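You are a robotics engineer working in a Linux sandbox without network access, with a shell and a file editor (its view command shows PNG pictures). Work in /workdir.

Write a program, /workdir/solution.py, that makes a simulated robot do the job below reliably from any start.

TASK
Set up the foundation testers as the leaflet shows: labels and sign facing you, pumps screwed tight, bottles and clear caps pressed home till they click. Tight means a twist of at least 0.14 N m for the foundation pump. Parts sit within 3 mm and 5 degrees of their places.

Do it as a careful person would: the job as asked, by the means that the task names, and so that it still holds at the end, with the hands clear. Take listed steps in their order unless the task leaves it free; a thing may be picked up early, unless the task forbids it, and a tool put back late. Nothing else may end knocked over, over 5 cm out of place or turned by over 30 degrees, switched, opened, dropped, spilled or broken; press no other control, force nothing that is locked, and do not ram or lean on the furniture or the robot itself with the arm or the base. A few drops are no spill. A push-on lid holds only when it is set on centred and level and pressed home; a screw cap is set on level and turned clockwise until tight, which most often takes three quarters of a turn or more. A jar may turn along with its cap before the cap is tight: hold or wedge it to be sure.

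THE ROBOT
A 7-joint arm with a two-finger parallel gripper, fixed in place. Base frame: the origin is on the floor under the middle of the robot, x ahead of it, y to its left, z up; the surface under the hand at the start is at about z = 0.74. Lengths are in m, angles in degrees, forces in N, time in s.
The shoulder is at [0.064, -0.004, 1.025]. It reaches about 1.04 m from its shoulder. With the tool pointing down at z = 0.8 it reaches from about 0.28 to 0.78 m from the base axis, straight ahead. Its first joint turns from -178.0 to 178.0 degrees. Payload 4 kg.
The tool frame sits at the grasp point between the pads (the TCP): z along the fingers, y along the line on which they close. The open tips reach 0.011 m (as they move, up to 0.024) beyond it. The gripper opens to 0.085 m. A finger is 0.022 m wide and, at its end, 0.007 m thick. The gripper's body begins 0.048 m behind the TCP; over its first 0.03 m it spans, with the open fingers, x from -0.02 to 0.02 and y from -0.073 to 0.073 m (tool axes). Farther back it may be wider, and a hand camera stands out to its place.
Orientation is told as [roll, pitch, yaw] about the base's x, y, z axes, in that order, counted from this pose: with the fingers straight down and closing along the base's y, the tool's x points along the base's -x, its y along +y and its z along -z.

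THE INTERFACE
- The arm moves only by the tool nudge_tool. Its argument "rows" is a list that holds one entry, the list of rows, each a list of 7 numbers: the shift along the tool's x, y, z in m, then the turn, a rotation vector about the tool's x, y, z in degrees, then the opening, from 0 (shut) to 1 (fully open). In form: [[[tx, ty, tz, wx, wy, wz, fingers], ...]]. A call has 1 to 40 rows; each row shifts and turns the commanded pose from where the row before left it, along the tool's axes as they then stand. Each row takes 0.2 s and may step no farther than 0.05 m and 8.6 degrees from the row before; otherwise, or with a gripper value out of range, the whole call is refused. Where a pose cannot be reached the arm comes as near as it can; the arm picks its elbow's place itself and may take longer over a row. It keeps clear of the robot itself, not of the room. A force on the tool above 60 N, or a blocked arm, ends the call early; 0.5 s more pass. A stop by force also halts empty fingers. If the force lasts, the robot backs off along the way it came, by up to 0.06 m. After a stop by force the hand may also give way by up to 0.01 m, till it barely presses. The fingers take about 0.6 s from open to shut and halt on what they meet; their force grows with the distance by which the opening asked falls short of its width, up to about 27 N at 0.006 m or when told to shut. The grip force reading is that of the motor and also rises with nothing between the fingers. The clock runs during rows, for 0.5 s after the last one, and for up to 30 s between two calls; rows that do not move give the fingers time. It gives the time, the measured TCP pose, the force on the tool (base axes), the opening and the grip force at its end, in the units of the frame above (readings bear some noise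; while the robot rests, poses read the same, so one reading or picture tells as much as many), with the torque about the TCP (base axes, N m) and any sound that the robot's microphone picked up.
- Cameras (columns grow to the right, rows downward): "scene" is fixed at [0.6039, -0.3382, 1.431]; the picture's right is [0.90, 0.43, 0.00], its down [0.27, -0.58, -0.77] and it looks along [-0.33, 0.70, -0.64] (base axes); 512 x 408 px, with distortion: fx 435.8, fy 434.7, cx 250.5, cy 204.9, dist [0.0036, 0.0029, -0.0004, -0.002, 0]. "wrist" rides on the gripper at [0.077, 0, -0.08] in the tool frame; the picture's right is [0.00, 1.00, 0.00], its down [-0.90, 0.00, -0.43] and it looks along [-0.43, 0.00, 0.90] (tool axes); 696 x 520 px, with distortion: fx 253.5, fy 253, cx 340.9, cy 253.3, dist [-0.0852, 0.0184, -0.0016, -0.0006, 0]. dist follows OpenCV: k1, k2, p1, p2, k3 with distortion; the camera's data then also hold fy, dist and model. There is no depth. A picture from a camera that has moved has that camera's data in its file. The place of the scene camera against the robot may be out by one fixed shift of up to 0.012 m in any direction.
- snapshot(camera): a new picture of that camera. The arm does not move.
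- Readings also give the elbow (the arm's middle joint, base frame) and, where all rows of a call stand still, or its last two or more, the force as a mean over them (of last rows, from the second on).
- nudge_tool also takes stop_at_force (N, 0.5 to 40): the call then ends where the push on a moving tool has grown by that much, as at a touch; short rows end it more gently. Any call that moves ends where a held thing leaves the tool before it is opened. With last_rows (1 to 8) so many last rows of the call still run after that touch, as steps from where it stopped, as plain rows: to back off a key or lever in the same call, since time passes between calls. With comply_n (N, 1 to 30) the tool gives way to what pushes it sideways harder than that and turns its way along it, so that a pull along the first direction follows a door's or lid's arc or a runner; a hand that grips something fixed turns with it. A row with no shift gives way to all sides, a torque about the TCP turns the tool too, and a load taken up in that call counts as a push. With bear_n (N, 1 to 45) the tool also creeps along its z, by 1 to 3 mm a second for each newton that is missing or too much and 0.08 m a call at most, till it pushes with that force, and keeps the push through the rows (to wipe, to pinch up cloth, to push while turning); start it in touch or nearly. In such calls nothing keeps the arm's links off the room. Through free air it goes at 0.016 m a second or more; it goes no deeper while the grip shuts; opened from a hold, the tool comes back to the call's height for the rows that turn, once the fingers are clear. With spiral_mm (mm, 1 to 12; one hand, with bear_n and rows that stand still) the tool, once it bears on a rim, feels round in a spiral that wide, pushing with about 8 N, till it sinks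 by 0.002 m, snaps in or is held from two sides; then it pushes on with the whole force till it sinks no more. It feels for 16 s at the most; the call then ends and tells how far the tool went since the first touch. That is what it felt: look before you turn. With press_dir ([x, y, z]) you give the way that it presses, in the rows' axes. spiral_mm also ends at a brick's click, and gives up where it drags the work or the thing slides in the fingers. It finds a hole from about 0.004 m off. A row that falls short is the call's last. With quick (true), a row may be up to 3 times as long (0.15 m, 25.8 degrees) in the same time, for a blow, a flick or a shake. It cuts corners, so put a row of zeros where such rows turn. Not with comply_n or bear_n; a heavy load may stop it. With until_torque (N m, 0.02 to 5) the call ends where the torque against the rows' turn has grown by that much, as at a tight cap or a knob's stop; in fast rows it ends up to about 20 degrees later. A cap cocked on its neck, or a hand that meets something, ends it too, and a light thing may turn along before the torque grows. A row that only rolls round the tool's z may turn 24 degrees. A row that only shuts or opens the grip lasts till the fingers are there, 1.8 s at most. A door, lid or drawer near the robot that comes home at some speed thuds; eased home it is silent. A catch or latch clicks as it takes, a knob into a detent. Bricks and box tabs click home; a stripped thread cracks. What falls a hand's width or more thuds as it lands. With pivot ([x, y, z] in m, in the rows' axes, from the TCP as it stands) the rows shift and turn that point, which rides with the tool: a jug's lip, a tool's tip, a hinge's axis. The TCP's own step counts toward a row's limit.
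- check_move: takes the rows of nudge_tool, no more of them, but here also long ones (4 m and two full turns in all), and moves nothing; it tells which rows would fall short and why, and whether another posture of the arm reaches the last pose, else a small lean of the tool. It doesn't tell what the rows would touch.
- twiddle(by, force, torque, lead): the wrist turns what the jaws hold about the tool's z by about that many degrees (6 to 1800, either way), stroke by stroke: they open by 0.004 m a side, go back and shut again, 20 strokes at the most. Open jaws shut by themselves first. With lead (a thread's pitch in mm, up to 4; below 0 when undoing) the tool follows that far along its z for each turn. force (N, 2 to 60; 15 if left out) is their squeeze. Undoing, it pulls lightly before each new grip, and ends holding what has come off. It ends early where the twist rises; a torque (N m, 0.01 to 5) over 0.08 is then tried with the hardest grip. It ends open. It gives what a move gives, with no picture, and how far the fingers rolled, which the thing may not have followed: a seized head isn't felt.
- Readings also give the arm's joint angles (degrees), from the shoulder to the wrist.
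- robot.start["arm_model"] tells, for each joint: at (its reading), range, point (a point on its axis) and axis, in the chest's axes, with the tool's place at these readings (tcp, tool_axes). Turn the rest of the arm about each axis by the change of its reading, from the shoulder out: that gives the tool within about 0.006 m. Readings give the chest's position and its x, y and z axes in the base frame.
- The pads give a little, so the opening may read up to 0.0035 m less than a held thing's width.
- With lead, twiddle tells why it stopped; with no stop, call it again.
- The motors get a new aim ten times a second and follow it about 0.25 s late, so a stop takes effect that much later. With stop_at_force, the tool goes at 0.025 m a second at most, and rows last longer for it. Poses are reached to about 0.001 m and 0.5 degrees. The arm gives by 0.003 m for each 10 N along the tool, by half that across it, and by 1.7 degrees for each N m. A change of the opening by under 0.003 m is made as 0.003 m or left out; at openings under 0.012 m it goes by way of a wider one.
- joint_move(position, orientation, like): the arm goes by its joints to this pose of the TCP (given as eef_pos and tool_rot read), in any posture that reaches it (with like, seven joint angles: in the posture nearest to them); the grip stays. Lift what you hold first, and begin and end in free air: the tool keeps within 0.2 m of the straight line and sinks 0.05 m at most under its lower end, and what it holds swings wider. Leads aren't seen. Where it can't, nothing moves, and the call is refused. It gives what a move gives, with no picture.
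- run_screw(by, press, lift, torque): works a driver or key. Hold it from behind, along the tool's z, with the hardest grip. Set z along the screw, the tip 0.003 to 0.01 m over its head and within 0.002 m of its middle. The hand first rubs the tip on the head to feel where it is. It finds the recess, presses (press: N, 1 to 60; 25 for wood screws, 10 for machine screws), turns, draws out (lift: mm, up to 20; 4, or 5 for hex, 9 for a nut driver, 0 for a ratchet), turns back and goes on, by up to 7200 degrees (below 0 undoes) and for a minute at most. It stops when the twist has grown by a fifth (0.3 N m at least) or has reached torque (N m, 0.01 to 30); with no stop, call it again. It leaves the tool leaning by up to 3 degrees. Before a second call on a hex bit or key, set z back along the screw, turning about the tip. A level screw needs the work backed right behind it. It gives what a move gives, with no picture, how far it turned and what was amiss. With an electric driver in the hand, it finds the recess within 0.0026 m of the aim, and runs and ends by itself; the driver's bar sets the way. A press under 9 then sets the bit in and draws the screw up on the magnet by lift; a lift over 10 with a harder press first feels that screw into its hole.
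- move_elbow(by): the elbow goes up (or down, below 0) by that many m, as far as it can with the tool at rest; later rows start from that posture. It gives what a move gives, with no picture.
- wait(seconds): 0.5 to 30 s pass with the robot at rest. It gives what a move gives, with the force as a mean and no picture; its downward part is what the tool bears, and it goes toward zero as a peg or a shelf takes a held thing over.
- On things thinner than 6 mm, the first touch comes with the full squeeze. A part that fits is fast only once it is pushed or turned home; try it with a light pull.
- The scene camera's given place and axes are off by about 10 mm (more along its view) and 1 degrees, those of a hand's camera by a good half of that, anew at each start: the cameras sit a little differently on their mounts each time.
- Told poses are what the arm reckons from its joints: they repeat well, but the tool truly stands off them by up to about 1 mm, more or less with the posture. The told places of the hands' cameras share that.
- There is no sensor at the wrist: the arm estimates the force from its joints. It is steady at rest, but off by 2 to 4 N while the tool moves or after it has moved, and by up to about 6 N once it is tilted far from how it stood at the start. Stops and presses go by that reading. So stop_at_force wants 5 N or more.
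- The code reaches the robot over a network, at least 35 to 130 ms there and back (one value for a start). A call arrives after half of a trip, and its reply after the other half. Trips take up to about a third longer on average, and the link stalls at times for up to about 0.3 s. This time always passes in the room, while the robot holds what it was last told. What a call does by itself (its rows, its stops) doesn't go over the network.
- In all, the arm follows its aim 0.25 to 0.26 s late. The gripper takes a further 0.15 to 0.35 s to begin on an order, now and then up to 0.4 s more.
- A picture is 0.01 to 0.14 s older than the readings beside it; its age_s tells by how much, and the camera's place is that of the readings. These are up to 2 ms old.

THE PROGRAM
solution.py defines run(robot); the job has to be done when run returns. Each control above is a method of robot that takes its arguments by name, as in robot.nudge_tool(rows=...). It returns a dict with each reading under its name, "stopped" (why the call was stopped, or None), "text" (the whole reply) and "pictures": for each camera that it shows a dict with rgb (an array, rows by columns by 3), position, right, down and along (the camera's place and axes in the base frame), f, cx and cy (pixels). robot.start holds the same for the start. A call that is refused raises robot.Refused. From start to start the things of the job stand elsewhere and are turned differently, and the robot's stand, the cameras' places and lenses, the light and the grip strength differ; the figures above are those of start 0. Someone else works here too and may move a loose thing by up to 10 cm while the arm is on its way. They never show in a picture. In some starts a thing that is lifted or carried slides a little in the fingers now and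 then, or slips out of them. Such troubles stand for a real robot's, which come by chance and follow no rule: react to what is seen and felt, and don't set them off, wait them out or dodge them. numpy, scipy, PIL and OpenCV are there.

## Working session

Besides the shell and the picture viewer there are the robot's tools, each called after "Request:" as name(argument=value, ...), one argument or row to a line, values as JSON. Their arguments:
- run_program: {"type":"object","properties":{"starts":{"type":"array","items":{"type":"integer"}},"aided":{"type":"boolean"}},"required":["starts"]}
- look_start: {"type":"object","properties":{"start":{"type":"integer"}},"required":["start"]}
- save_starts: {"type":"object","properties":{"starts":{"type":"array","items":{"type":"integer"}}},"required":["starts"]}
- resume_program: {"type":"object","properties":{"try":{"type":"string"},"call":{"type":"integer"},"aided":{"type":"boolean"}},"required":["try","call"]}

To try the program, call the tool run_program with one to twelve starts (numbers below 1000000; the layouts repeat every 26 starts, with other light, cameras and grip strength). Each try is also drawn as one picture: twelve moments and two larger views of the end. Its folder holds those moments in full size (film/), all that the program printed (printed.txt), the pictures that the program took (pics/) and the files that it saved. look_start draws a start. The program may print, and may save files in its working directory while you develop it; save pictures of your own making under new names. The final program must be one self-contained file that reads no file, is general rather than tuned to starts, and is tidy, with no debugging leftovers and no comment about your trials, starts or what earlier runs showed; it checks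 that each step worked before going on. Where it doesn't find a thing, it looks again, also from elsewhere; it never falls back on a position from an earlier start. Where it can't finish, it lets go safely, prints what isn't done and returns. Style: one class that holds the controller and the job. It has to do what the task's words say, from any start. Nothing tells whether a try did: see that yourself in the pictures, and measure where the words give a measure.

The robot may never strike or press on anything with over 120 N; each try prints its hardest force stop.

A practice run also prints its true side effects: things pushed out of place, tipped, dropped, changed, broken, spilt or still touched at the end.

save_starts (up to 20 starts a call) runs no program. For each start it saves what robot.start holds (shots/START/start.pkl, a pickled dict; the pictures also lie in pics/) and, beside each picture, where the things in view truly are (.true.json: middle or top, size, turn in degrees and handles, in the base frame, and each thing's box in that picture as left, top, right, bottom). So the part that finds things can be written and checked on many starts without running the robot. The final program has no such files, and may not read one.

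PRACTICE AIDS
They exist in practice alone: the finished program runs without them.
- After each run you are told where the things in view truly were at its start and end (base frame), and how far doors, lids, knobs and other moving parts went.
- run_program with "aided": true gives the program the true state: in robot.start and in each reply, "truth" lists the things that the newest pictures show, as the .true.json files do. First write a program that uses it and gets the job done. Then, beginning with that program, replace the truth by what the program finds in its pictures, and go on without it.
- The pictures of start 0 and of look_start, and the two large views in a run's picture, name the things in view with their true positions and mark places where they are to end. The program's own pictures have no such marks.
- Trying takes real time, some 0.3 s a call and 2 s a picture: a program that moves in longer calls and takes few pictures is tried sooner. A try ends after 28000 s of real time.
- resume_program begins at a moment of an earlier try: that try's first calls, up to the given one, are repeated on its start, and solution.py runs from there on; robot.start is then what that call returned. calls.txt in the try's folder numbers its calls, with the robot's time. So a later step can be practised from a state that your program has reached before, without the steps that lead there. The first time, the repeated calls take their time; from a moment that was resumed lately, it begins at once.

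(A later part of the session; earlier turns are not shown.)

```bash
cd /workdir && cat src/e_see.py
```

```text
    # ---------------------------------------------------------------- seeing

    def hand_view(self, picture):
        """A view of the hand's camera, with the fingers and what they hold masked out."""
        view = make_view(picture, self.mount_error, self.red_gain)
        fingers = hand_balls(self.width)[0]
        masks = np.split(fingers[fingers[:, 2] > -0.045], 2) + ([self.load_balls(self.load)] if self.load else [])
        for balls in masks:
            around = balls[:, None, :3] + (balls[:, None, 3:] + 0.004) * np.vstack([np.eye(3), -np.eye(3)])
            pixels = project(view, around.reshape(-1, 3) @ self.rot.T + self.pos)
            cv2.fillConvexPoly(view.hidden, cv2.convexHull(pixels.astype(np.int32)), 1)
        view.hidden[HAND_ROW:] = 1
        return view

    def snapshot(self):
        return self.hand_view(self.robot.snapshot(camera="wrist")["pictures"]["wrist"])

    def shows_table(self, view, points, items):
        """Whether the rays through these points would reach the table past the given things."""
        way = points - view.pos
        free = way[..., 2] < 0
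        if self.table:
            free &= in_line_of_sight(self.table, view.pos, points)
        for item in items:
            if item.kind != "keep out" and free.any():
                free[free] = ~in_line_of_sight(item, view.pos, points[free])
        return free

    def find_edges(self, view, item, reach, standing_for):
        """Where a thing's outline is seen against the table, and how many points were looked for."""
        points, directions, normals = outline(view, item)
        others = [grown(other, 0.002) for other in self.obstacles(item, standing_for)]
        wanted = self.shows_table(view, points + 0.002 * normals, others + [item])
        image, level = np.maximum(view.blueness, -0.1), TABLE_BLUENESS
        if item.kind == "tray":
            # Its glossy sides mirror the table, and black has no hue to speak of.
            wanted &= points[:, 2] > TABLE_Z + item.shape[0][1] - 1e-4
            image, level = view.rgb[..., 2] - view.rgb[..., 0], 50
        if not wanted.any():
            return np.zeros((0, 3)), np.zeros((0, 2)), np.zeros((0, 2)), 0
        points, directions, normals = points[wanted], directions[wanted], normals[wanted]
        pixels = project(view, points)
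        across = unit(project(view, points + 1e-3 * directions) - pixels)[:, ::-1] * (1, -1)
        across *= np.sign(((project(view, points + 1e-3 * normals) - pixels) * across).sum(1))[:, None]
        offsets, slopes = find_steps(view, image, pixels, across, reach)
        seen = slopes > 0.045 * level
        return points[seen], (pixels + offsets[:, None] * across)[seen], across[seen], np.isfinite(slopes).sum()

    def fit(self, item, views, reaches=(5, 3, 2), calibrate=False, standing_for=None):
        """Shift and turn a thing, and mend the camera's mount if asked, till its outline meets the edges.

        It gets its support, the share of its outline that was confirmed, and its weight, the evidence for it.
        """
        def moved(points, values):
            return (points - pivot) @ turn(2, values[2]).T + pivot + (values[0], values[1], 0)

        def misses(values):
            if calibrate:
                for view in views:
                    remount(view, values[4:])
            return values[3] + np.concatenate([
                ((project(view, moved(points, values)) - pixels) * across).sum(1)
                for view, (points, pixels, across, _) in zip(views, edges)])

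        scale = np.array([0.003, 0.003, 3, 0.3] + ([0.01] * 3 + [0.02] * 3) * calibrate)
        for reach in reaches:
            pivot = middle(item)
            edges = [self.find_edges(view, item, reach, standing_for) for view in views]
            start = np.r_[np.zeros(4), self.mount_error[:6 * calibrate]]
            values = least_squares(lambda v: np.r_[misses(v), 0.3 * v / scale], start,
                                   loss="soft_l1", f_scale=0.3, x_scale=scale, max_nfev=15).x
            item.pos, item.rot = moved(item.pos, values), turn(2, values[2]) @ item.rot
            confirmed, looked_for = (np.abs(misses(values)) < 0.6 * reach).sum(), sum(edge[3] for edge in edges)
            item.support = confirmed / max(looked_for, 1)
            item.weight = confirmed - CHANCE_SUPPORT * looked_for
            if calibrate:
                self.mount_error = values[4:]
        return item

    def spot_tray(self, view):
        """The dark oblong on the blue table in one picture, roughly, and how well it fits."""
        steps = np.arange(-1, 1, 2 * CELL)
        cells = np.stack(np.meshgrid(steps[len(steps) // 3:], steps, [TABLE_Z + 0.02], indexing="ij"), -1)[:, :, 0]
        blue = view.blueness > 0.6 * TABLE_BLUENESS
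        grey = view.rgb.mean(2)
        dark = (grey < 0.8 * np.median(grey[blue])) & ~blue if blue.any() else blue
        blue, dark = (np.nan_to_num(sample(view, np.float32(mask), project(view, cells))) for mask in (blue, dark))
        steps = np.arange(-40, 41) * 2 * CELL
        patch = np.stack(np.meshgrid(steps, steps, [0.015], indexing="ij"), -1)[:, :, 0]
        best = 0, None
        for heading in range(-90, 90, 5):
            distance = distance_to(thing("tray", (0, 0, 0), turn(2, heading)), patch)
            inside, around = np.float32(distance < 0), np.float32((distance > 0.012) & (distance < 0.04))
            score = cv2.filter2D(dark, -1, inside / inside.sum()) * cv2.filter2D(blue, -1, around / around.sum())
            if score.max() > best[0]:
                pos = cells.reshape(-1, 3)[score.argmax()] - 0.02 * UP
                best = score.max(), thing("tray", pos, turn(2, heading + 180 * (turn(2, heading)[:, 0] @ pos < 0)))
        return best

    def map_table(self, views, known):
        """A map in the tray's frame of how solid each cell is (NaN if unseen), and in how many views."""
        x, y = np.arange(-0.3, 0.32, CELL), np.arange(-0.42, 0.42, CELL)
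        cells = np.stack(np.meshgrid(x, y, [MAP_HEIGHT], indexing="ij"), -1)[:, :, 0] @ self.tray.rot.T + self.tray.pos
        solid = np.full(cells.shape[:2], np.nan, np.float32)
        count = np.zeros(cells.shape[:2], int)
        for view in views:
            here = 1 - sample(view, view.blueness, project(view, cells)) / TABLE_BLUENESS
            seen = np.isfinite(here)
            seen[seen] = self.shows_table(view, cells[seen], [grown(item, 0.003) for item in known])
            solid[seen] = np.fmin(solid[seen], here[seen])
            count += seen
        return cells, solid, count

    def place_model(self, model, cell, heading):
        """A copy of a model that stands at the origin, moved to a cell of the map."""
        rot = self.tray.rot @ turn(2, heading)
        return thing(model.kind, cell - MAP_HEIGHT * UP + rot @ model.pos, rot @ model.rot, model.shape)

    def find_fixtures(self, views):
        """Find the table's edges, the leaflet, the pump rack and the sign in its rest."""
        self.table = self.rack = self.rest = self.sign = None
        self.surroundings = []
        cells, solid, _ = self.map_table(views, [self.tray])
        blue = cv2.morphologyEx(np.uint8(solid < 0.4), cv2.MORPH_OPEN, np.ones((7, 7), np.uint8))
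        labels = cv2.connectedComponents(blue)[1]
        top = (cells[labels == np.bincount(labels[labels > 0]).argmax()] - self.tray.pos) @ self.tray.rot
        low, high = np.percentile(top, [0.05, 99.95], axis=0)
        self.table = thing("table", self.at(*(low + high)[:2] / 2), self.tray.rot,
                           ((-0.001, 0, *(high - low)[:2] / 2),))
        on_table = distance_to(self.table, cells - MAP_HEIGHT * UP) < 0.001
        evidence = np.float32(np.nan_to_num(2 * np.clip(solid, 0, 1) - 1) * on_table)
        for kind, headings in (("leaflet", range(-12, 13, 3)), ("rack", range(-30, 31, 5)), ("rest", range(-45, 46, 5))):
            model = thing(kind, (0, 0, 0), np.eye(3), LEAFLET_FOOT if kind == "leaflet" else None)
            score, heading = match(evidence, model, headings, 0.012)
            best = np.unravel_index(score.argmax(), score.shape)
            item = self.place_model(model, cells[best], heading[best])
            if kind == "leaflet":
                item.pos -= item.rot[:, 0] * LEAFLET_FOOT[0][2]
                item.rot = item.rot @ turn(1, LEAFLET_LEAN)
                item.shape = SHAPES[kind]
                item.pos += item.rot[:, 0] * item.shape[0][2]
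                self.surroundings = [item, *self.beyond_table(high[0], low[1])]
            else:
                setattr(self, kind, item)
            evidence[distance_to(item, cells) < 0.004] = 0
        self.place_sign_model()
        self.fit(self.rack, views, (8, 5, 3, 2))
        self.fit(self.rest, views, (8, 5, 3, 2))
        self.place_sign_model()

    def place_sign_model(self):
        self.sign = thing("sign", self.rest.pos + REST_FLOOR * UP, self.rest.rot)

    def keep_out(self, xs, ys, height):
        """A block that stands on the table's plane, between limits given in the tray's frame."""
        return thing("keep out", self.at(np.mean(xs), np.mean(ys)), self.tray.rot,
                     ((0, height, np.ptp(xs) / 2, np.ptp(ys) / 2),))

    def beyond_table(self, rear, right):
        """The wall behind the table, and the nearer and the farther things on the next table."""
        return [self.keep_out((rear - 0.005, 1), (-1.5, 1.5), 1.2),
                self.keep_out((-0.5, -0.05), (-1, right - 0.055), 0.2),
                self.keep_out((-0.5, 1), (-1, right - 0.135), 0.3)]

    def guesses(self, cells, solid):
        """Poses of parts that might explain what a map shows."""
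        def peaks(score, least):
            places = np.argwhere((score > least) & (score == cv2.dilate(score, np.ones((11, 11)))))
            return sorted(map(tuple, places), key=lambda place: -score[place])[:6]

        solid = np.clip(solid, 0, 1)
        for kind in ("bottle", "pump"):
            score, heading = match(np.nan_to_num(2 * solid - 1), flat(kind), range(0, 360, 10), 0.008)
            for place in peaks(score, 0.2):
                yield from (self.place_model(flat(kind), cells[place], heading[place] + flip) for flip in (0, 180))
        model = thing("bottle", (0, 0, 0), np.eye(3))
        score, heading = match(np.nan_to_num(2 * solid - 1), model, range(0, 90, 10), 0.008)
        yield from (self.place_model(model, cells[place], heading[place]) for place in peaks(score, 0.5))
        opaque = cv2.dilate(cv2.erode(np.uint8(solid > 0.85), np.ones((2, 2))), np.ones((5, 5))) > 0
        faint = np.where(opaque, 0, np.minimum(np.nan_to_num(solid), 0.45))
        model = thing("cap", (0, 0, 0), np.eye(3))
        for place in peaks(match(faint, model, [0], 0.014)[0], 0.04):
            yield self.place_model(model, cells[place], 0)
            yield from (self.place_model(flat("cap"), cells[place], heading) for heading in range(0, 180, 45))

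    def find_parts(self, views, parked):
        """Find the loose parts on the table: of guesses that overlap, the best confirmed one stands."""
        self.loose = list(parked)
        cells, solid, _ = self.map_table(views, self.obstacles())
        guesses = [self.fit(guess, views, (5, 3)) for guess in self.guesses(cells, solid)]
        guesses = [self.fit(guess, views, (3, 2)) for guess in guesses if guess.support > 0.3]
        for part in sorted(guesses, key=lambda guess: -guess.weight):
            spine = part.pos + np.outer(np.linspace(0.15, 0.85, 5), part.rot[:, 2] * LENGTH[part.kind])
            apart = all(distance_to(other, spine).min() > 0.003 for other in self.loose)
            if apart and part.weight > 20 and self.missing(part.kind):
                self.loose.append(part)
        for part in self.loose[len(parked):]:
            self.fit(part, views, (3, 2))
            self.note_tone(part, views)

    def colours(self, view, item, points):
        """The colours on a patch of a thing's surface, or None where it is not all in sight."""
        colours = sample(view, view.rgb, project(view, points))
        ends = points[[0, 0, -1, -1], [0, -1, 0, -1]]
        hidden = any(in_line_of_sight(other, end, view.pos[None]).any()
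                     for other in self.obstacles(item) if other.kind != "keep out" for end in ends)
        return None if hidden or np.isnan(colours).any() else colours + 1

    def note_tone(self, part, views):
        """Note how pale a bottle's best lit face is against the table: much blue and little yellow."""
        if part.kind != "bottle":
            return
        for view, spin in product(views, range(0, 360, 90)):
            rot = part.rot @ turn(2, spin)
            points = patch(part.pos, rot, 0.018, (-0.011, 0.011), (0.012, 0.055), 0.004)
            seen = rot[2, 0] > -0.5 + (not stands(part)) and unit(view.pos - points[0, 0]) @ rot[:, 0] > 0.3
            colours = self.colours(view, part, points) if seen else None
            table = view.rgb[view.blueness > 0.75 * TABLE_BLUENESS][::7]
            if colours is not None and len(table):
                _, green, blue = np.log(np.median(colours, (0, 1)) / np.median(table, 0))
                part.tones.append(2 * blue - green)

    def name_shades(self):
        """Share the shades that are still wanted among the loose bottles."""
        bottles = [part for part in self.loose if part.kind == "bottle"]
        wanted = [shade for shade in POCKETS if shade not in self.home["bottle"]]
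        tones = [np.percentile(part.tones, 20) if part.tones else np.nan for part in bottles]
        best = min(permutations(wanted, len(bottles)),
                   key=lambda shades: np.nansum([(TONES[shade] - tone) ** 2 for shade, tone in zip(shades, tones)]))
        for part, shade in zip(bottles, best):
            part.shade = shade

    def print_on_face(self, view, bottle, rot):
        """How much fine print there is on that face of a bottle toward which rot's x points."""
        colours = self.colours(view, bottle, patch(bottle.pos, rot, 0.018, (-0.012, 0.012), (0.014, 0.056), 0.0005))
        if colours is None:
            return np.nan
        fine = cv2.GaussianBlur(np.log(colours.mean(2) + 10), (0, 0), 1.2)
        detail = fine - cv2.GaussianBlur(fine, (0, 0), 4)
        return np.abs(detail - detail.mean(0)).mean()

    @staticmethod
    def end_fullness(view, cap, end):
        """How full a cap's tint is just inside an end (0 or 1) seen edge on; at the shut end it is fainter."""
        across = unit(np.cross(cap.pos - view.pos, cap.rot[:, 2]))
        along = end * LENGTH["cap"] + (1 - 2 * end) * np.arange(-0.007, 0.011, 0.00025)
        points = cap.pos + along[:, None, None] * cap.rot[:, 2] + np.linspace(-0.011, 0.011, 45)[:, None] * across
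        tint = np.log(sample(view, view.rgb, project(view, points)) + 12) @ (1, 1, -2)
        profile = np.sort(tint, 1)[:, 12:-8].mean(1)
        outside, inside = profile[:12].mean(), profile[-16:].mean()
        if not inside - outside > 0.05:
            return np.nan
        profile = (profile - outside) / (inside - outside)
        edge = np.flatnonzero(profile[:-14] < 0.3)[-1]
        return profile[edge + 8:edge + 14].mean()
```

```bash
cd /workdir && cat src/f_look.py
```

```text
    # ---------------------------------------------------------------- looking about

    def look(self, target, eyes, extra, subject=None, facing=None):
        """A view of a point from the handiest of these places for the camera, or None."""
        free = np.ones(len(eyes), bool)
        for item in self.obstacles(subject) if facing is None else []:
            free &= ~in_line_of_sight(item, target, eyes) | (item.kind == "keep out")
        if not free.any():
            return None
        index, heading, tilt = np.array(list(product(np.flatnonzero(free), range(0, 360, 15), range(-30, 31, 15)))).T
        rot = pointing_down(heading) @ turn(1, tilt)
        sight = apply(np.swapaxes(rot, 1, 2), target - eyes[index]) @ CAMERA_AXES
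        across, down = np.degrees(np.arctan2(sight[:, :2], sight[:, 2:])).T
        extra = extra[index] + np.abs(tilt) / 20 + (across / 30) ** 2
        if facing is not None:
            extra += np.abs(wrap(heading - facing)) / 20
        framed = np.flatnonzero((np.abs(across) < 42) & (down > -34) & (down < 4))
        pos, rot = (eyes[index] - rot @ (CAMERA + CAMERA_AXES @ self.mount_error[:3]))[framed], rot[framed]
        cost, postures = self.rate(pos, rot, (0,), FULL_OPENING, [grown(item, 0.008) for item in self.obstacles()])
        cost += extra[framed]
        if not np.isfinite(cost).any():
            return None
        if self.opening < FULL_OPENING:
            self.set_opening(FULL_OPENING)
        self.travel(*(values[cost.argmin()] for values in (pos, rot, postures)))
        return self.snapshot()

    def look_down(self, x, y, height, facing):
        """A view of the table from a place in the tray's frame, or from one nearer or higher."""
        eye = self.at(x, y, height)
        inward, higher = np.array(list(product((0, 0.04, 0.08, 0.14), (0, 0.03, 0.07)))).T
        eyes = eye - np.outer(inward, unit(eye * (1, 1, 0))) + np.outer(higher, UP)
        facing += bearing(self.tray.rot[:, 0])
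        target = eye - turn(2, facing) @ (0.2 * height, 0, height)
        return self.look(target, eyes, 30 * (inward + higher), facing=facing)

    def look_across(self, item, point, side, distances=(0.13, 0.16, 0.2, 0.25, 0.3)):
        """A view of a point on a thing from the given side, or else from above or the other side."""
        slant, distance = np.array(list(product((25, 12, 38, 0, -15, -30), distances))).T
        ways = np.outer(np.sin(np.radians(slant)), side) + np.outer(np.cos(np.radians(slant)), UP)
        return self.look(point, point + distance[:, None] * ways, np.abs(slant - 25) / 20 + 20 * distance, item)

    def find_tray(self):
        """Find the tray roughly in the scene or from where the hand is, then better from above."""
        for _ in range(3):
            self.red_gain, self.mount_error = None, np.zeros(6)
            scene = make_view(self.robot.snapshot(camera="scene")["pictures"]["scene"], np.zeros(6))
            score, self.tray = max(self.spot_tray(scene), self.spot_tray(self.snapshot()), key=lambda spot: spot[0])
            if score > 0.4:
                self.surroundings = [self.keep_out((-0.5, 1), (-0.6, 0.6), 0.18), *self.beyond_table(0.25, -0.3)]
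                view = self.look_down(*HIGH_VIEWS[0])
                score, self.tray = self.spot_tray(view) if view else (0, None)
                if score > 0.4 and self.fit(self.tray, [view], (14, 14, 10, 5)).support > 0.7:
                    self.red_gain = view.red_gain
                    self.surroundings.append(self.keep_out((0.21, 1), (-0.5, 0.5), 0.3))
                    return
            self.move(self.aim_pos + (-0.03, -0.06, 0.04))
        raise RuntimeError("the tray was not found")

    def views_from(self, places):
        return [view for view in (self.look_down(*place) for place in places) if view]

    def views_of_blind_spots(self, views):
        """More views, of those parts of the table that the given ones show least."""
        cells, _, count = self.map_table(views, self.obstacles())
        blind = (count < 2 + self.setbacks // 2) & (distance_to(self.table, cells - MAP_HEIGHT * UP) < 0.001)
        for item in self.obstacles():
            blind &= distance_to(item, cells) > 0.008
        blind = cv2.blur(np.float32(blind), (25, 25))
        heading, slant, distance = np.array(list(product(range(0, 360, 30), (8, 20, 35, 50), (0.22, 0.28, 0.36)))).T
        ways = distance[:, None] * (turn(2, heading) @ turn(1, slant))[..., 2]
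        more = []
        for _ in range(4):
            target = cells.reshape(-1, 3)[blind.argmax()]
            blind[np.linalg.norm(cells - target, axis=-1) < 0.1] = 0
            for side in (1, -1):
                more.append(self.look(target, target + ways, 5 * distance + 6 * side * (ways @ self.tray.rot[:, 1])))
        return [view for view in more if view]

    def missing(self, kind):
        return len(POCKETS) - len(self.home[kind]) - sum(part.kind == kind for part in self.loose)

    def survey(self):
        """Look the whole table over; the first time, also learn how the camera sits on the hand."""
        first = self.table is None
        if first:
            self.find_tray()
        parked = [part for part in self.loose if on_rack(part)]
        views = self.views_from(HIGH_VIEWS)
        if first:
            if self.fit(self.tray, views, (14, 10, 5, 3, 2), calibrate=True).support < 0.7:
                raise RuntimeError("the views of the tray do not agree")
        self.find_fixtures(views)
        if first:
            views += self.views_from(LOW_VIEWS)
            self.fit(self.tray, views, (3, 2, 2), calibrate=True)
            self.find_fixtures(views)
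        self.find_parts(views, parked)
        if any(self.missing(kind) for kind in LENGTH):
            self.find_parts(views + self.views_of_blind_spots(views), parked)
        self.name_shades()

    def end_views(self, part, sense):
        """A close view across each end of a part, from opposite sides."""
        side = sense * np.cross(part.rot[:, 0 if stands(part) else 2], UP)
        return [self.look_across(part, part.pos + end * LENGTH[part.kind] * part.rot[:, 2], side * (1 - 2 * end))
                for end in (0, 1)]

    def inspect(self, part):
        """Look at a loose part from near by, to settle how it lies and which end is which."""
        views = self.end_views(part, 1)
        seen = [view for view in views if view]
        options = [thing(part.kind, part.pos, part.rot) for _ in range(1 + (part.kind != "cap" and not stands(part)))]
        for option in options[1:]:
            reverse(option)
        if seen:
            best = max((self.fit(option, seen, (12, 8, 5, 3), standing_for=part) for option in options),
                       key=lambda option: option.weight)
            if best.weight < 0 or np.linalg.norm(middle(best) - middle(part)) > 0.012:
                raise RuntimeError(f"the {part.kind} is not where it was seen")
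            part.pos, part.rot = best.pos, best.rot
        self.note_tone(part, seen)
        self.name_shades()
        if part.kind == "cap" and not stands(part) and not part.way_known:
            self.find_open_end(part, views)

    def find_open_end(self, cap, views):
        """Turn a lying cap's frame so that its z runs from the open end to the shut one."""
        lead = 0
        for sense in (-1, 1, 0):
            fullness = [self.end_fullness(view, cap, end) if view else np.nan for end, view in enumerate(views)]
            lead += np.nansum((np.array(fullness) - END_FULLNESS) * (1, -1))
            if abs(lead) > 0.1 or not sense:
                break
            views = self.end_views(cap, sense)
        if lead < 0:
            reverse(cap)
        cap.way_known = True

    def check_still_there(self, item):
        """See from where the hand is that a thing has not been moved."""
        seen = thing(item.kind, item.pos, item.rot)
        self.fit(seen, [self.snapshot()], (6, 4), standing_for=item)
        shift = np.linalg.norm(middle(seen) - middle(item))
        if seen.weight < -8 or (seen.weight > 8 and shift > 0.008):
            raise RuntimeError(f"the {item.kind} has been moved")

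    def look_round(self, part):
        """Look at an upright part from four sides, to settle where it stands; gives the views."""
        sides = part.rot @ turn(2, np.arange(0, 360, 90))
        sides = sides[np.argsort(wrap(bearing(sides[..., 0]) - bearing(part.pos)))]
        heading, slant, distance = np.array(list(product((0, -18, 18), (45, 55, 35), (0.12, 0.15, 0.19)))).T
        ways = distance[:, None] * (turn(2, heading) @ turn(1, slant))[..., 2]
        extra = np.abs(heading) / 30 + np.abs(slant - 48) / 15 + 25 * distance
        targets = part.pos + sides @ (RADIUS[part.kind], 0, max(0.02, LENGTH[part.kind] - 0.046 + 0.03 * (part.kind == "pump")))
        views = [self.look(target, target + ways @ rot.T, extra, part) for target, rot in zip(targets, sides)]
        views = [view for view in views if view]
        seen = thing(part.kind, part.pos, part.rot)
        if views and self.fit(seen, views, (25, 16, 8, 5, 3), standing_for=part).weight < -8:
            self.forget(part)
            raise RuntimeError(f"the {part.kind} does not stand where it was left")
        if views and seen.weight > 8:
            part.pos, part.rot = seen.pos, seen.rot
        return views

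    def find_label(self, bottle):
        """Look at the faces of an upright bottle, and turn its frame so that the label faces -x."""
        views = self.look_round(bottle)
        faces = bottle.rot @ turn(2, np.arange(0, 360, 90))
        scores = np.full(len(faces), np.nan)
        for view in views:
            face = (faces[..., 0] @ (view.pos - bottle.pos)).argmax()
            scores[face] = self.print_on_face(view, bottle, faces[face])
        blank = np.sort(scores[np.isfinite(scores)])[:-1]
        if len(blank) < 2 or np.nanmax(scores) < max(0.01, 1.5 * blank.max()):
            return False
        bottle.rot = faces[np.nanargmax(scores)] @ turn(2, 180)
        return True

    def inspect_sign(self):
        """Look at both ends of the sign from near by, to settle where it stands in its rest."""
        front, length = -self.sign.rot[:, 0], self.sign.rot[:, 1] * SHAPES["sign"][0][3]
        views = [self.look_across(self.sign, self.sign.pos + end * length + 0.05 * UP, side * front, (0.2, 0.24, 0.3))
                 for end, side in ((1, 1), (1, -1), (-1, -1), (-1, 1))]
        views = [view for view in views if view]
        if not views or self.fit(self.sign, views, (12, 8, 5, 3)).weight < 0:
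            raise RuntimeError("the sign is not where it was seen")
```

```bash
cd /workdir && cat src/g_job.py src/y_dev.py src/z_truth.py src/final_run.txt x8.py x12.py
```

```text
    # ---------------------------------------------------------------- handling

    def take(self, grip):
        """Take a part and lift it clear."""
        part = grip.load.item
        if grip.opening > self.opening:
            self.set_opening(grip.opening)
        self.travel(grip.pos + grip.hover * UP, grip.rot, grip.posture)
        if grip.opening < self.opening:
            self.set_opening(grip.opening)
        if part is self.sign or not on_rack(part):
            self.check_still_there(self.rest if part is self.sign else part)
        self.move(grip.pos, stop_at_force=12)
        if self.pos[2] - grip.pos[2] > 0.003:
            self.move(grip.pos, step=0.003, stop_at_force=10)
        if self.pos[2] - grip.pos[2] > 0.003:
            raise RuntimeError(f"the fingers met something on their way to the {part.kind}")
        self.set_opening(0)
        if not -0.004 < self.width - grip.load.width < 0.003 or self.width < 0.001:
            self.set_opening(grip.opening)
            raise RuntimeError(f"the fingers did not get the {part.kind}")
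        self.load = grip.load
        self.load.pos = self.load.pos + self.rot.T @ (grip.pos - self.pos) * (1, 0, 1)
        self.load.origin = Record(pos=self.pos.copy(), rot=grip.rot, posture=grip.posture, opening=grip.opening,
                                  part_pos=part.pos, part_rot=part.rot, hover=grip.hover)
        self.rise(grip.hover, step=0.012)

    def carry(self, release):
        """Bring the held part over its place."""
        release.pos = release.part_pos - release.rot @ self.load.pos
        self.travel(release.pos + release.hover * UP, release.rot, release.posture)

    def height_over(self, release):
        return self.pos[2] - release.pos[2]

    def feel_down(self, release, height):
        """Lower the held part to a height over its place, or till it meets something; gives its height."""
        for _ in range(2):
            goal = np.r_[self.aim_pos[:2], release.pos[2] + height]
            if not self.move(goal, step=0.003, stop_at_force=6)["stopped"] or self.height_over(release) < 0.003:
                break
        return self.height_over(release)

    def feel_into(self, release, mouth):
        """Lower a pump's dip tube or the sign's edge into a hole, feeling about for its mouth."""
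        kind = self.load.item.kind
        across = unit(self.rot[:, 1] * (1, 1, 0))
        inside = max(mouth - 0.022, 0.004)
        for probe in PROBES[kind]:
            shift = 0.001 * (probe[0] * np.cross(across, UP) + probe[1] * across)
            self.settle(release.pos + shift + (mouth + 0.01) * UP)
            if self.feel_down(release, inside) < inside + 0.004:
                break
            self.rise(mouth + 0.01 - self.height_over(release), step=0.015)
        else:
            raise RuntimeError(f"the {kind} did not find its hole")
        if kind == "pump":
            self.move(release.pos + 0.01 * UP, step=0.003, stop_at_force=8)

    def press(self, force, **options):
        self.send([STILL] * 15, bear_n=force, **options)

    def let_go(self, release):
        """Open the fingers, note where the part stays, and draw the hand away."""
        load, self.load = self.load, None
        load.item.pos, load.item.rot = release.part_pos, release.part_rot
        load.item.doubt = np.cross(self.rot[:, 1], UP)
        self.set_opening(release.opening)
        self.rise(release.hover, step=0.015)

    def put(self, release):
        """Set the held part down, gently."""
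        kind = self.load.item.kind
        self.carry(release)
        if release.part_pos[2] > TABLE_Z + 0.05 or (kind == "pump" and release.part_rot[2, 2] > 0.5):
            self.check_still_there(self.rack)
        if kind in PARKING_MOUTHS and release.part_rot[2, 2] > 0.5:
            self.feel_into(release, PARKING_MOUTHS[kind])
        else:
            self.settle(release.pos + 0.018 * UP)
        if not -0.01 < self.feel_down(release, -0.012) < 0.017:
            raise RuntimeError(f"the {kind} did not come down where it should")
        self.let_go(release)

    def turn_on_rack(self, bottle):
        """Stand a bottle anew, turned, so that its faces can be seen."""
        grips = self.top_grips(bottle)
        release = grips and self.stand_release(grips[0].load, self.rack_places(bottle))
        if release:
            self.take(grips[0])
            self.put(release)

    def stand_up(self, part):
        """Stand a part upright on the rack, by way of the open table if it lies awkwardly."""
        for _ in range(4):
            self.inspect(part)
            if upright(part):
                return
            plan = self.plan_righting(part)
            shift = (not plan or plan[0].cost > 8) and self.plan_shift(part)
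            if plan and (not shift or plan[0].cost < shift[0].cost + 3):
                self.take(plan[0])
                return self.put(plan[1])
            neighbours = [other for other in self.loose if other is not part and not stands(other)
                          and np.linalg.norm(middle(other) - middle(part)) < 0.1]
            shift = shift or next(filter(None, map(self.plan_shift, neighbours)), None)
            if not shift:
                break
            self.take(shift[0])
            self.put(shift[1])
        raise RuntimeError(f"no grip was found on the {part.kind}")

    def make_room(self):
        """Lay out in the open those parts that the testers would hem in."""
        for part in list(self.loose):
            if not stands(part) and self.will_be_hemmed_in(part) and self.plan_shift(part):
                self.inspect(part)
                shift = self.plan_shift(part)
                if shift:
                    self.take(shift[0])
                    self.put(shift[1])

    def recover(self):
        """After a setback: put back what is held and draw the hand away."""
        if self.load:
            try:
                self.rise(np.clip(TABLE_Z + 0.24 - self.pos[2], 0, RISES[-1]), step=0.015)
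                self.put(self.load.origin)
            except RuntimeError:
                self.set_down_here()
        self.hold_here()
        self.rise(np.clip(TABLE_Z + 0.22 - self.pos[2], 0, 0.08), stop_at_force=20)

    def set_down_here(self):
        """Lower what is held till it rests on something, and let go."""
        load, self.load = self.load, None
        if load:
            self.move(np.r_[self.aim_pos[:2], TABLE_Z + 0.025], step=0.004, stop_at_force=7)
            self.set_opening(load.width + 0.02)
            self.forget(load.item)

    # ---------------------------------------------------------------- the job

    def bring_home(self, part, shade):
        """Take an upright part or the sign and hold it over its seat."""
        plan = self.plan_fitting(part, shade)
        if not plan:
            raise RuntimeError(f"the hand cannot bring the {part.kind} to its place")
        grip, release = plan
        self.take(grip)
        self.carry(release)
        self.clicked = False
        return release

    def click_home(self, release):
        """Press the held part home till it clicks; if the grip does not serve, the finger tips press on its top."""
        part = self.load.item
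        if self.height_over(release) > 0.012:
            self.press(24, spiral_mm=5)
        if not self.clicked:
            if self.height_over(release) > 0.012:
                raise RuntimeError(f"the {part.kind} did not find its seat")
            self.press(26)
        self.let_go(release)
        if not self.clicked:
            self.set_opening(0)
            self.move(part.pos + (LENGTH[part.kind] + TIP + 0.002) * UP, stop_at_force=10)
            self.press(36)
            self.rise(0.03)
        if not self.clicked:
            raise RuntimeError(f"the {part.kind} did not click home")

    def seat_bottle(self, bottle, shade):
        if not self.find_label(bottle):
            self.turn_on_rack(bottle)
            if not self.find_label(bottle):
                raise RuntimeError("the bottle's label was not found")
        release = self.bring_home(bottle, shade)
        self.settle(release.pos + (MOUTHS["bottle"] + 0.012) * UP)
        self.feel_down(release, 0.003)
        self.click_home(release)

    def twist(self, degrees, **options):
        """Turn the pump by the wrist's strokes; gives how far the fingers rolled."""
        lead = THREAD_PITCH_MM * np.sign(degrees)
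        reply = self.take_reading(self.robot.twiddle(by=degrees, force=25, lead=float(lead), **options))
        self.hold_here()
        return abs(reply["fingers rolled"])

    def screw_on_pump(self, pump, shade):
        release = self.bring_home(pump, shade)
        self.feel_into(release, MOUTHS["pump"])
        if self.feel_down(release, -0.003) > 0.004:
            self.press(9, spiral_mm=4)
        if self.height_over(release) > 0.012:
            raise RuntimeError("the pump's collar did not reach the thread")
        self.set_opening(self.load.width + 0.008)
        self.settle(release.pos)
        self.set_opening(0)
        self.press(5)
        load, self.load = self.load, None
        rolls = [self.twist(1200, torque=PUMP_TORQUE)]
        while rolls[-1] > 40 and len(rolls) < 4:
            rolls.append(self.twist(360, torque=PUMP_TORQUE))
        self.load = load
        if rolls[-1] > 40 or sum(rolls) < 200:
            self.twist(-1200)
            self.set_opening(0)
            raise RuntimeError("the pump did not screw tight")
        release.part_pos = release.part_pos - THREAD_DEPTH * UP
        self.let_go(release)

    def push_on_cap(self, cap, shade):
        release = self.bring_home(cap, shade)
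        self.settle(release.pos + (MOUTHS["cap"] + 0.012) * UP)
        if self.feel_down(release, 0.003) > MOUTHS["cap"] - 0.005:
            self.rise(0.02, step=0.01)
            self.put(self.load.origin)
            reverse(cap)
            raise RuntimeError("the cap is the wrong way up")
        self.click_home(release)

    def set_up_sign(self):
        self.inspect_sign()
        release = self.bring_home(self.sign, None)
        self.feel_into(release, MOUTHS["sign"])
        self.move(self.aim_pos + SIGN_LEAN * self.tray.rot[:, 0])
        if abs(self.feel_down(release, -0.008)) > 0.006:
            raise RuntimeError("the sign did not go down into its slot")
        self.let_go(release)
        self.home["sign"].append("slot")

    def wanted(self, kind):
        """The pockets that are ready for a part of this kind and still lack it."""
        ready = {"bottle": POCKETS, "pump": self.home["bottle"], "cap": self.home["pump"], "sign": ["slot"]}[kind]
        return [shade for shade in ready if shade not in self.home[kind]]

    def fit_next(self, kind):
        """Bring one more part of a kind to its place: an upright one, or else the handiest."""
        if kind == "sign":
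            return self.set_up_sign()
        if kind == "bottle" and not self.setbacks:
            self.make_room()
        parts = [part for part in self.loose if part.kind == kind]
        if not parts:
            raise RuntimeError(f"no loose {kind} was found")
        plans = [None if stands(part) else self.plan_righting(part) for part in parts]
        costs = [-1 if stands(part) else plan[0].cost if plan else 50 + self.chance.random()
                 for part, plan in zip(parts, plans)]
        part = parts[np.argmin(costs)]
        if not upright(part) or not on_rack(part):
            self.stand_up(part)
        elif kind != "bottle":
            self.look_round(part)
        shade = part.shade or self.wanted(kind)[0]
        {"bottle": self.seat_bottle, "pump": self.screw_on_pump, "cap": self.push_on_cap}[kind](part, shade)
        self.forget(part)
        self.fitted.append(part)
        self.home[kind].append(shade)

    def do_step(self, kind):
        """One step of the leaflet; after a setback the table is looked over and the step taken up again."""
        stale = self.table is None
        self.setbacks = 0
        while self.wanted(kind) and self.setbacks < 6:
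            try:
                if stale:
                    self.survey()
                    stale = False
                self.fit_next(kind)
                self.setbacks = 0
            except (RuntimeError, self.robot.Refused) as setback:
                print(f"Setback: {setback}.")
                self.setbacks += 1
                stale = True
                self.recover()

    def do_job(self):
        for kind in self.home:
            self.do_step(kind)
        self.rise(max(0.0, TABLE_Z + 0.27 - self.pos[2]))
        left = [f"the {shade} {kind}" for kind in LENGTH for shade in POCKETS if shade not in self.home[kind]]
        left += ["the sign"] * (not self.home["sign"])
        print(f"Not done: {', '.join(left)}." if left else "The testers are set up.")

import pickle, time, traceback
np.set_printoptions(precision=4, suppress=True, linewidth=200)
LOG = open('log.txt', 'w')
def log(*a): print(*a, file=LOG, flush=True)
class Spy:
    def __init__(s, r): s.r = r; s.n = 0
    def __getattr__(s, n):
        f = getattr(s.r, n)
        if n in ('start', 'Refused'): return f
        def g(**k):
            s.n += 1
            try: o = f(**k)
            except s.r.Refused as e:
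                s.n -= 1; log('      REFUSED', n, e, np.round(k.get('like', 0))); raise
            ex = [l[:150] for l in o['text'].split('\n') if not l.startswith(('t:', 'eef', 'tool_rot', 'contact_f', 'wrist_t', 'width', 'gripper_f', 'joint', 'elbow', 'chest', 'truth', 'mean force', 'stops so'))]
            if n != 'snapshot' and (ex or 'bear_n' in k): log('      #%d %s %s z=%.4f F=%s w=%.4f' % (s.n, n, {a: b for a, b in k.items() if a not in ('rows', 'position', 'orientation', 'like')}, o['eef_pos'][2], o['contact_force'], o['width']), ex)
            if n == 'joint_move' and np.abs(np.array(k["like"]) - o["joint angles"]).max() > 25: log("      jm like", np.round(k["like"]), "got", o["joint angles"])
            if 'heard' in o['text'] and n == 'snapshot': log('      heard', o['text'][-80:])
            if n == 'snapshot': s.truth = o.get('truth') or []
            return o
        return g
class Dev(TesterJob):
    SAVE = True
    def __init__(s, robot):
        TesterJob.__init__(s, Spy(robot)); s.T = {}; s.tag = ''
        if robot.start['t'] > 0: s.opening = s.width if robot.start['gripper_force'] < 5 else 0
    def snapshot(s):
        pic = s.robot.snapshot(camera='wrist')['pictures']['wrist']; v = s.hand_view(pic); v.n = s.robot.n
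        s.remember()
        if s.SAVE: pickle.dump(dict(pic=pic, p=s.pos, R=s.rot, width=s.width, truth=s.robot.truth, tag=s.tag, mount=s.mount_error, gain=s.red_gain), open('v%04d_%s.pkl' % (s.robot.n, s.tag), 'wb'))
        return v
    def remember(s):
        for t in s.robot.truth:
            s.T = {k: u for k, u in s.T.items() if not (u['name'] == t['name'] and (np.linalg.norm(np.subtract(u['centre'], t['centre'])) < 0.01 or not t['name'].endswith(('pump', 'cap'))))}
            s.T[(t['name'], tuple(t['centre']))] = t
    def versus(s, it, T=None):
        L = [t for t in (T or s.T.values()) if t['name'].endswith(it.kind)]
        if not L: return it.kind + ' ?'
        t = min(L, key=lambda t: np.linalg.norm(middle(it) - t['centre'])); d = (t['centre'] - middle(it)) @ s.tray.rot * 1000
        h = bearing(it.rot[:, 0 if stands(it) else 2])
        return '%s%s%s d(%.1f,%.1f,%.1f) y%.0f t%d s%.2f/%d' % (it.kind[:3], '^' * upright(it).item() + 'v' * int(it.rot[2, 2] < -.5), (it.shade or '?')[0] + '=' + t['name'].split()[1][0] + '%.2f' % np.percentile(it.tones or [9], 20) if it.kind == 'bottle' else '', *d, wrap(h - t['yaw']), t['tilt'], getattr(it, 'support', 0), getattr(it, 'weight', 0))
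    def peek(s, it, tag):
        s.tag = tag; s.snapshot()
        if s.load: it = thing(it.kind, s.pos + s.rot @ s.load.pos, s.rot @ s.load.rot)
        log('   ', tag, '#%d' % s.robot.n, s.versus(it, s.robot.truth))
    def survey(s):
        s.tag = 'survey'; s.T = {}; t0 = time.time(); TesterJob.survey(s)
        rk = [t for t in s.T.values() if t['name'] == 'pump rack']
        log('survey #%d t=%.0f (%.0fs) gain %.2f tray sup %.2f yaw %.2f' % (s.robot.n, s.reply['t'], time.time() - t0, s.red_gain, s.tray.support, bearing(s.tray.rot[:, 0])), s.tray.pos, np.round(s.mount_error * ([1000] * 3 + [57.3] * 3), 1))
        for it in [s.rack, s.rest, s.sign] + s.loose: log('     ', s.versus(it), np.round((middle(it) - s.tray.pos) @ s.tray.rot, 3)[:2])
    def inspect(s, part):
        s.tag = 'inspect'; TesterJob.inspect(s, part); log('  inspect #%d' % s.robot.n, s.versus(part, s.robot.truth))
    def look_round(s, part):
        s.tag = 'round'; v = TesterJob.look_round(s, part); log('  round #%d n=%d' % (s.robot.n, len(v)), s.versus(part, s.robot.truth)); return v
    def inspect_sign(s):
        s.tag = 'sign'; log('  sign before', s.versus(s.sign)); TesterJob.inspect_sign(s); log('  sign seen #%d' % s.robot.n, s.versus(s.sign, s.robot.truth))
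    def end_fullness(s, v, cap, end):
        r = TesterJob.end_fullness(v, cap, end); log('      sharp', v.n, end, '%.3f' % r); return r
    def print_on_face(s, v, b, rot):
        r = TesterJob.print_on_face(s, v, b, rot); log('      print', v.n, '%.1f' % (r * 1000)); return r
    def find_label(s, b):
        r = TesterJob.find_label(s, b); log('  label', r, s.versus(b, s.robot.truth)); return r
    def fit(s, item, views, *a, **k):
        r = TesterJob.fit(s, item, views, *a, **k)
        if k.get('standing_for') and s.tag != 'inspect': log('      still', item.kind, 's%.2f/%d' % (r.support, r.weight), 'shift %.1f' % (1000 * np.linalg.norm(middle(r) - middle(k['standing_for']))))
        return r
    def take(s, g):
        s.tag = 'take'; log('  take #%d t=%.0f' % (s.robot.n, s.reply['t']), g.load.item.kind, 'cost %.1f lean %s open %.3f' % (g.cost, getattr(g, 'lean', '-'), g.opening), np.round(g.posture)); TesterJob.take(s, g)
    def carry(s, r):
        TesterJob.carry(s, r); log('  carry cost %.1f w %.4f' % (getattr(r, 'cost', 0), s.width), np.round(r.posture)); s.peek(s.load.item, 'held')
    def let_go(s, r):
        it = s.load.item; log('  let go at %s' % np.round((s.pos - r.pos) @ s.tray.rot * 1000, 1)); TesterJob.let_go(s, r); s.peek(it, 'left')
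    def fit_next(s, kind):
        log('== %s #%d t=%.0f' % (kind, s.robot.n, s.reply['t'])); s.dump()
        try: TesterJob.fit_next(s, kind)
        except RuntimeError as e:
            log('!! SETBACK #%d' % s.robot.n, e); raise
    def dump(s):
        pickle.dump({k: v for k, v in s.__dict__.items() if k not in ('robot', 'reply')}, open('state%04d.pkl' % s.robot.n, 'wb'))
    def restore(s, f):
        d = pickle.load(open(f, 'rb'))
        for k in ('pos', 'rot', 'angles', 'width', 'force'): d.pop(k, 0)
        s.__dict__.update(d)

def truth_world(J,things,rack=None,flip=()):
    T={t['name']:t for t in things}
    rk=rack or T['pump rack']; S=turn(2,rk['yaw']+90.)
    J.rack=thing('rack',np.r_[rk['centre'][:2],0.74],S)
    J.tray=thing('tray',J.rack.pos+S@[0.0362,0.2355,0],S)
    sg=T['tester sign']; G=turn(2,sg['yaw']+90.)
    J.sign=thing('sign',np.r_[sg['centre'][:2],0.744],G); J.rest=thing('rest',np.r_[sg['centre'][:2],0.74],G)
    lf=T.get('leaflet'); foot=(S.T@(lf['centre']-J.tray.pos))*[1,1,0]-[0.0965,0,0] if lf else np.array([0.152,0,0])
    J.surroundings=[thing('leaflet',J.at(*foot)+S@turn(1,27.)@[0.05,0,0],S@turn(1,27.),((0,0.30,0.05,0.21),)),
                    thing('next',J.at(0.1,-0.6),S,((0,0.075,0.4,0.23),)),thing('posts',J.at(-0.13,-0.43),S,((0,0.19,0.07,0.025),))]
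    J.loose=[]
    for i,t in enumerate(things):
        k={'bottle':'bottle','pump':'pump','cap':'cap'}.get(t['name'].split()[-1])
        if k:
            h=t['yaw']+(-90 if k=='pump' else 0)+(180 if i in flip and k!='bottle' else 0); R=lying(float(h))
            p=thing(k,np.r_[t['centre'][:2],0.74+RADIUS[k]]-R[:,2]*LENGTH[k]/2,R); p.name=t['name']; J.loose.append(p)


def run(robot):
    TesterJob(robot).do_job()
def run(robot):
    Dev(robot).do_job()
def run(robot):
    J=Dev(robot); J.survey(); J.dump()
```

```bash
cd /workdir && cat mock.py mk.sh ed.py ov.py off.py lg.sh sb.sh mt.py; ls runs | tail -30; df -h . | tail -1
```

```text
from off import *
import collections
LAY=pickle.load(open('v/layouts.pkl','rb'))
for k,(x,y) in {21:(.61,-.27),24:(.56,-.32),7:(.56,-.37)}.items():
    LAY[k]=[t for t in LAY[k] if t['name']!='pump rack']+[dict(name='pump rack',centre=turn(2,45.)@(x,y,.771),yaw=-45.)]
class Fake:
    class Refused(Exception): pass
    def __init__(s,st): s.start=st
class Mock(TesterJob):
    def __init__(s,seed,T=None):
        TesterJob.__init__(s,Fake(pickle.load(open(f'shots/{seed%26}/start.pkl','rb')))); s.reply=dict(stopped=None); s.ev=[]; s.legs=0; s.secs=0; s.rng=np.random.default_rng(seed); s.T=T; s.slow=collections.Counter(); s.world=None
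    def note(s,x): s.ev.append(x)
    def send(s,rows,**o):
        opt=s.inverse(s.aim_pos,s.aim_rot); d=np.nan_to_num(np.abs(opt-s.angles).max(-1),nan=999)
        if d.min()>45: s.note('IKFAIL'); s.hold_here(); return s.reply
        s.angles=opt[d.argmin()]; s.pos,s.rot=s.aim_pos.copy(),s.aim_rot.copy(); s.clicked|='bear_n' in o; s.secs+=0.2*len(rows)+0.5; return s.reply
    def set_opening(s,o): s.opening=o; s.width=o if o else s.nextw
    def swing(s,a,b,pose=None):
        s.secs+=1+effort(a,b)/20; s.angles=np.array(b); s.pos,s.rot=pose or s.forward(b)[:2]; s.hold_here(); s.legs+=1
    def route(s,g):
        t=time.time(); r=TesterJob.route(s,g); s.slow['route']+=time.time()-t
        if r is None: s.note('NOROUTE')
        elif len(r)>4: s.note('r%d'%len(r))
        return r
    def snapshot(s): return Record(pos=s.pos)
    def fit(s,item,views,*a,**k): item.support=1; item.weight=100; return item
    def note_tone(s,*a): pass
    def name_shades(s): pass
    def find_open_end(s,cap,v): 
        if s.rng.random()<.5: reverse(cap)
        cap.way_known=True
    def find_label(s,b):
        n=len(s.look_round(b))
        if n<3: s.note('round%d'%n)
        b.rot=b.rot@turn(2,90.*s.rng.integers(4)); return True
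    def end_views(s,p,sense):
        v=TesterJob.end_views(s,p,sense)
        if not all(v): s.note('ends%d'%sum(map(bool,v)))
        return v
    def check_grip(s): pass
    def feel_down(s,r,h): s.move(np.r_[s.aim_pos[:2],r.pos[2]+max(h,0)]); return max(h,0)
    def twist(s,d,**o): return 900 if d==1200 else 30
    def take(s,g):
        s.nextw=g.load.width; s.note('%s%.0f'%(g.load.item.kind[0].upper() if not stands(g.load.item) else g.load.item.kind[0],g.cost)); TesterJob.take(s,g)
    def forget(s,it): TesterJob.forget(s,it)
    def survey(s):
        if s.world: 
            s.note('|resurvey'); return
        s.world=True; build(s,s.T); s.table=thing('table',s.at(0.039,0),s.tray.rot,((-0.001,0,0.279,0.345),))
        keep=(s.surroundings,s.loose,s.rack,s.rest,s.sign); s.loose=[]; s.rack=s.rest=s.sign=None
        s.surroundings=[s.keep_out((-0.5, 1), (-0.6, 0.6), 0.18), *s.beyond_table(0.25, -0.3),s.keep_out((0.21, 1), (-0.5, 0.5), 0.3)]
        n=len(s.views_from(HIGH_VIEWS)); s.surroundings,s.loose,s.rack,s.rest,s.sign=keep; n+=len(s.views_from(LOW_VIEWS))
        if n<11: s.note('views%d'%n)
    def do_step(s,kind):
        s.setbacks=0
        while s.wanted(kind) and s.setbacks<2:
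            try:
                if not s.world: s.survey()
                s.fit_next(kind); s.setbacks=0
            except RuntimeError as e:
                s.note('!!'+str(e)); s.setbacks+=1; s.recover()
TRAYS=[(45,x,y) for x in (.51,.56,.61) for y in (-.27,-.32,-.37,-.42,-.47)]+[(0,.46,-.42),(0,.46,-.47)]
def build(J,T):
    if isinstance(T,list):
        truth_world(J,T); J.surroundings=J.surroundings[:1]+J.beyond_table(0.318,-0.345)
        for p in J.loose:
            if p.kind=='bottle': p.shade=p.name.split()[1]
        return
    g=np.random.default_rng(T); yaw,x,y=TRAYS[g.integers(len(TRAYS))]; S=turn(2,float(yaw))
    J.rack=thing('rack',S@(x,y,.74),S); J.tray=thing('tray',J.rack.pos+S@[0.0362,0.2355,0],S)
    fx,fy=(0.152,0) if g.random()<.6 else (g.uniform(.085,.155),g.uniform(-.1,.04))
    J.surroundings=[thing('leaflet',J.at(fx,fy)+S@turn(1,27.)@[0.05,0,0],S@turn(1,27.))]+J.beyond_table(0.318,-0.345)
    def gap(p):
        ring=np.vstack([corners(pc,8) for pc in p.shape])@p.rot.T+p.pos
        k=g.integers(len(ring),size=(2,600)); u=g.random((600,1)); sp=np.vstack([ring,ring[k[0]]*u+ring[k[1]]*(1-u)])
        return min(distance_to(o,sp).min() for o in J.obstacles(p))
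    while True:
        G=S@turn(2,g.uniform(-30,30)*(g.random()<.6)); r=thing('rest',J.at(g.uniform(0,.13),g.uniform(.17,.28)),G)
        if gap(r)>0.008 and np.hypot(r.pos[0]-.06,r.pos[1])<.735: J.rest=r; J.place_sign_model(); break
    for kind,lo,hi in (('bottle',-.14,.31),('pump',-.32,.11),('cap',-.2,.28)):
        for shade in POCKETS:
            while True:
                R=lying(g.uniform(0,360)); c=J.at(g.uniform(-.21,.15),g.uniform(lo,hi),RADIUS[kind]); p=thing(kind,c-R[:,2]*LENGTH[kind]/2,R)
                if gap(p)>(0.005 if g.random()<.25 else 0.02) and np.hypot(c[0]-.06,c[1])<.8: p.shade=shade if kind=='bottle' else None; J.loose.append(p); break
def one(s):
    import io,contextlib
    J=Mock(s,LAY[s] if s<26 else s); t=time.time()
    with contextlib.redirect_stdout(io.StringIO()) as o: J.do_job()
    left=[(p.kind,np.round((middle(p)-J.tray.pos)@J.tray.rot,3)[:2].tolist(),round(float(np.hypot(middle(p)[0]-.06,middle(p)[1])),2)) for p in J.loose if p.kind=='bottle' or J.wanted(p.kind)]
    return '%d %s cpu%.0f(r%.0f) t%.0f %s %s'%(s,'ok' if 'set up' in o.getvalue() else 'FAIL',time.time()-t,J.slow['route'],J.secs,' '.join(J.ev),left or '')
if __name__=='__main__':
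    from multiprocessing import Pool
    with Pool(2) as P:
        for r in P.imap(one,eval(sys.argv[1])): print(r,flush=True)
#!/bin/bash
export OMP_NUM_THREADS=1 OPENBLAS_NUM_THREADS=1; timeout 570 python3 mock.py "$1" | sed 's/no grip was found on the/NG/g; s/the hand cannot bring the/CB/g; s/ to its place//g' > v/mock.txt; echo ok $(grep -c " ok " v/mock.txt) of $(wc -l < v/mock.txt); grep -E "${2:-FAIL|!!|NOROUTE|views|round}" v/mock.txt | cut -c1-260
def sub(f,a,b,n=1):
    s=open(f).read(); assert s.count(a)>=1,(f,a); open(f,'w').write(s.replace(a,b) if n==0 else s.replace(a,b,n))
def between(f,a,b,new):
    s=open(f).read(); i=s.index(a); j=s.index(b,i) if b else len(s); open(f,'w').write(s[:i]+new+s[j:])
A,B,C,D,E_,F,G=('src/%s.py'%n for n in 'a_head b_geom c_motion d_plan e_see f_look g_job'.split())
Y='src/y_dev.py'
from off import *
def overlay(J,V,centre,items=(),half=0.075,n=6,size=300):
    """crops round a point from the views that see it best, with outlines"""
    ims=[]
    for v in sorted(V,key=lambda v:np.linalg.norm(v.pos-centre)):
        c=project(v,np.array(centre)); r=half*v.focal[0]/np.linalg.norm(v.pos-centre)
        if not(20<c[0]<676 and 10<c[1]<345) or v.hidden[int(c[1]),int(c[0])]: continue
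        k=size/2/r; M=np.array([[k,0,size/2-k*c[0]],[0,k,size/2-k*c[1]]])
        im=cv2.warpAffine(v.rgb,M,(size,size),flags=cv2.INTER_CUBIC).clip(0,255).astype(np.uint8)
        for it in items:
            for p in project(v,outline(v,it,3)[0])@M[:,:2].T+M[:,2]: cv2.circle(im,tuple(int(x) for x in np.clip(p,-99,999)),1,(255,0,0),-1)
        ims.append(im)
    ims=(ims+[np.zeros((size,size,3),np.uint8)]*n)[:n]
    return np.hstack(ims)
def load(run,state=None,files='v*survey.pkl'):
    d=glob.glob('runs/%s'%run)[0]; J=job(int(d.split('start')[1])); J.__dict__.update(pickle.load(open(sorted(glob.glob(d+'/state%s*.pkl'%(state or '')))[0],'rb')))
    V,T=loadviews(J,sorted(glob.glob(d+'/'+files))); return J,V,T
def show(rows): cv2.imwrite('v/a.png',np.vstack(rows)[...,::-1])
import pickle,time,json,glob,sys
exec(compile(''.join(open(f).read() for f in sorted(glob.glob('src/[a-x]_*.py'))+['src/z_truth.py']),'all','exec'))
open('all','w').write(''.join(open(f).read() for f in sorted(glob.glob('src/[a-x]_*.py'))+['src/z_truth.py']))
np.set_printoptions(precision=4, suppress=True, linewidth=200)
def loadviews(J,F):
    V=[];T={}
    for f in F:
        d=pickle.load(open(f,'rb')); J.pos,J.rot,J.width=d['p'],d['R'],d.get('width',0.085); V.append(J.hand_view(d['pic']))
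        for t in d['truth'] or []: T[(t['name'],tuple(t['centre']))]=t
    return V,list(T.values())
def job(s): return TesterJob(Record(start=pickle.load(open(f'shots/{s%26}/start.pkl','rb'))))
def nearest(T,it,word):
    L=[t for t in T if t['name'].endswith(word)]; return min(L,key=lambda t:np.linalg.norm(middle(it)-t['centre'])) if L else None
def saved(s):
    J=job(s); d,V,T=pickle.load(open(f'v/s{s}.pkl','rb')); J.__dict__.update(d); return J,V,T
SS=(0,1,2,7,9,14,16,20,22,25)
#!/bin/bash
# compact log: lg.sh run [from] [to]
cat runs/$1*/log.txt | grep -vE "^      (rac|res|sig|bot|pum|cap|print|sharp)" | sed -e "s/stopped in row [0-9]*: the force on the tool changed.*/TOUCH/" -e "s/nudge_tool //" -e "s/'//g" -e 's/  */ /g' | sed -n "${2:-1},${3:-1000}p" | cut -c1-${4:-190}
#!/bin/bash
# lines before each setback
./lg.sh $1 1 2000 ${3:-130} | grep -vE "^survey|let go|^ still ra" | grep -B${2:-4} SETBACK | uniq
import pickle,sys,glob,numpy as np,cv2
def mont(files,crop=None,scale=1,cols=3,out='v/a.png'):
    ims=[]
    for f in files:
        im=pickle.load(open(f,'rb'))['pic']['rgb']
        if crop: im=im[crop[1]:crop[3],crop[0]:crop[2]]
        im=cv2.resize(im,None,fx=scale,fy=scale,interpolation=cv2.INTER_CUBIC).copy()
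        cv2.putText(im,f.split('/')[-2][-7:]+' '+f.split('/')[-1][:-4],(3,14),0,0.45,(255,255,0),1); ims.append(im)
    while len(ims)%cols: ims.append(ims[0]*0)
    cv2.imwrite(out,np.vstack([np.hstack(ims[i:i+cols]) for i in range(0,len(ims),cols)])[...,::-1])
if __name__=='__main__':
    crop=eval(sys.argv[1]); fs=[sorted(glob.glob('runs/%s*/v%04d_*.pkl'%(a.split(':')[0],int(a.split(':')[1]))))[0] for a in sys.argv[4:]]
    mont(fs,crop,float(sys.argv[2]),int(sys.argv[3]))
022_start40
022_start42
022_start48
022_start51
023_start26
023_start27
023_start32
024_start26
025_start26
026_start26
027_start28
027_start48
027_start49
027_start50
028_start52
028_start58
028_start61
028_start66
028_start74
028_start77
029_start74
030_start61
031_start10
031_start11
031_start12
031_start21
031_start3
031_start4
031_start5
031_start8
/dev/vda        252G  7.4G   74G  10% /
```

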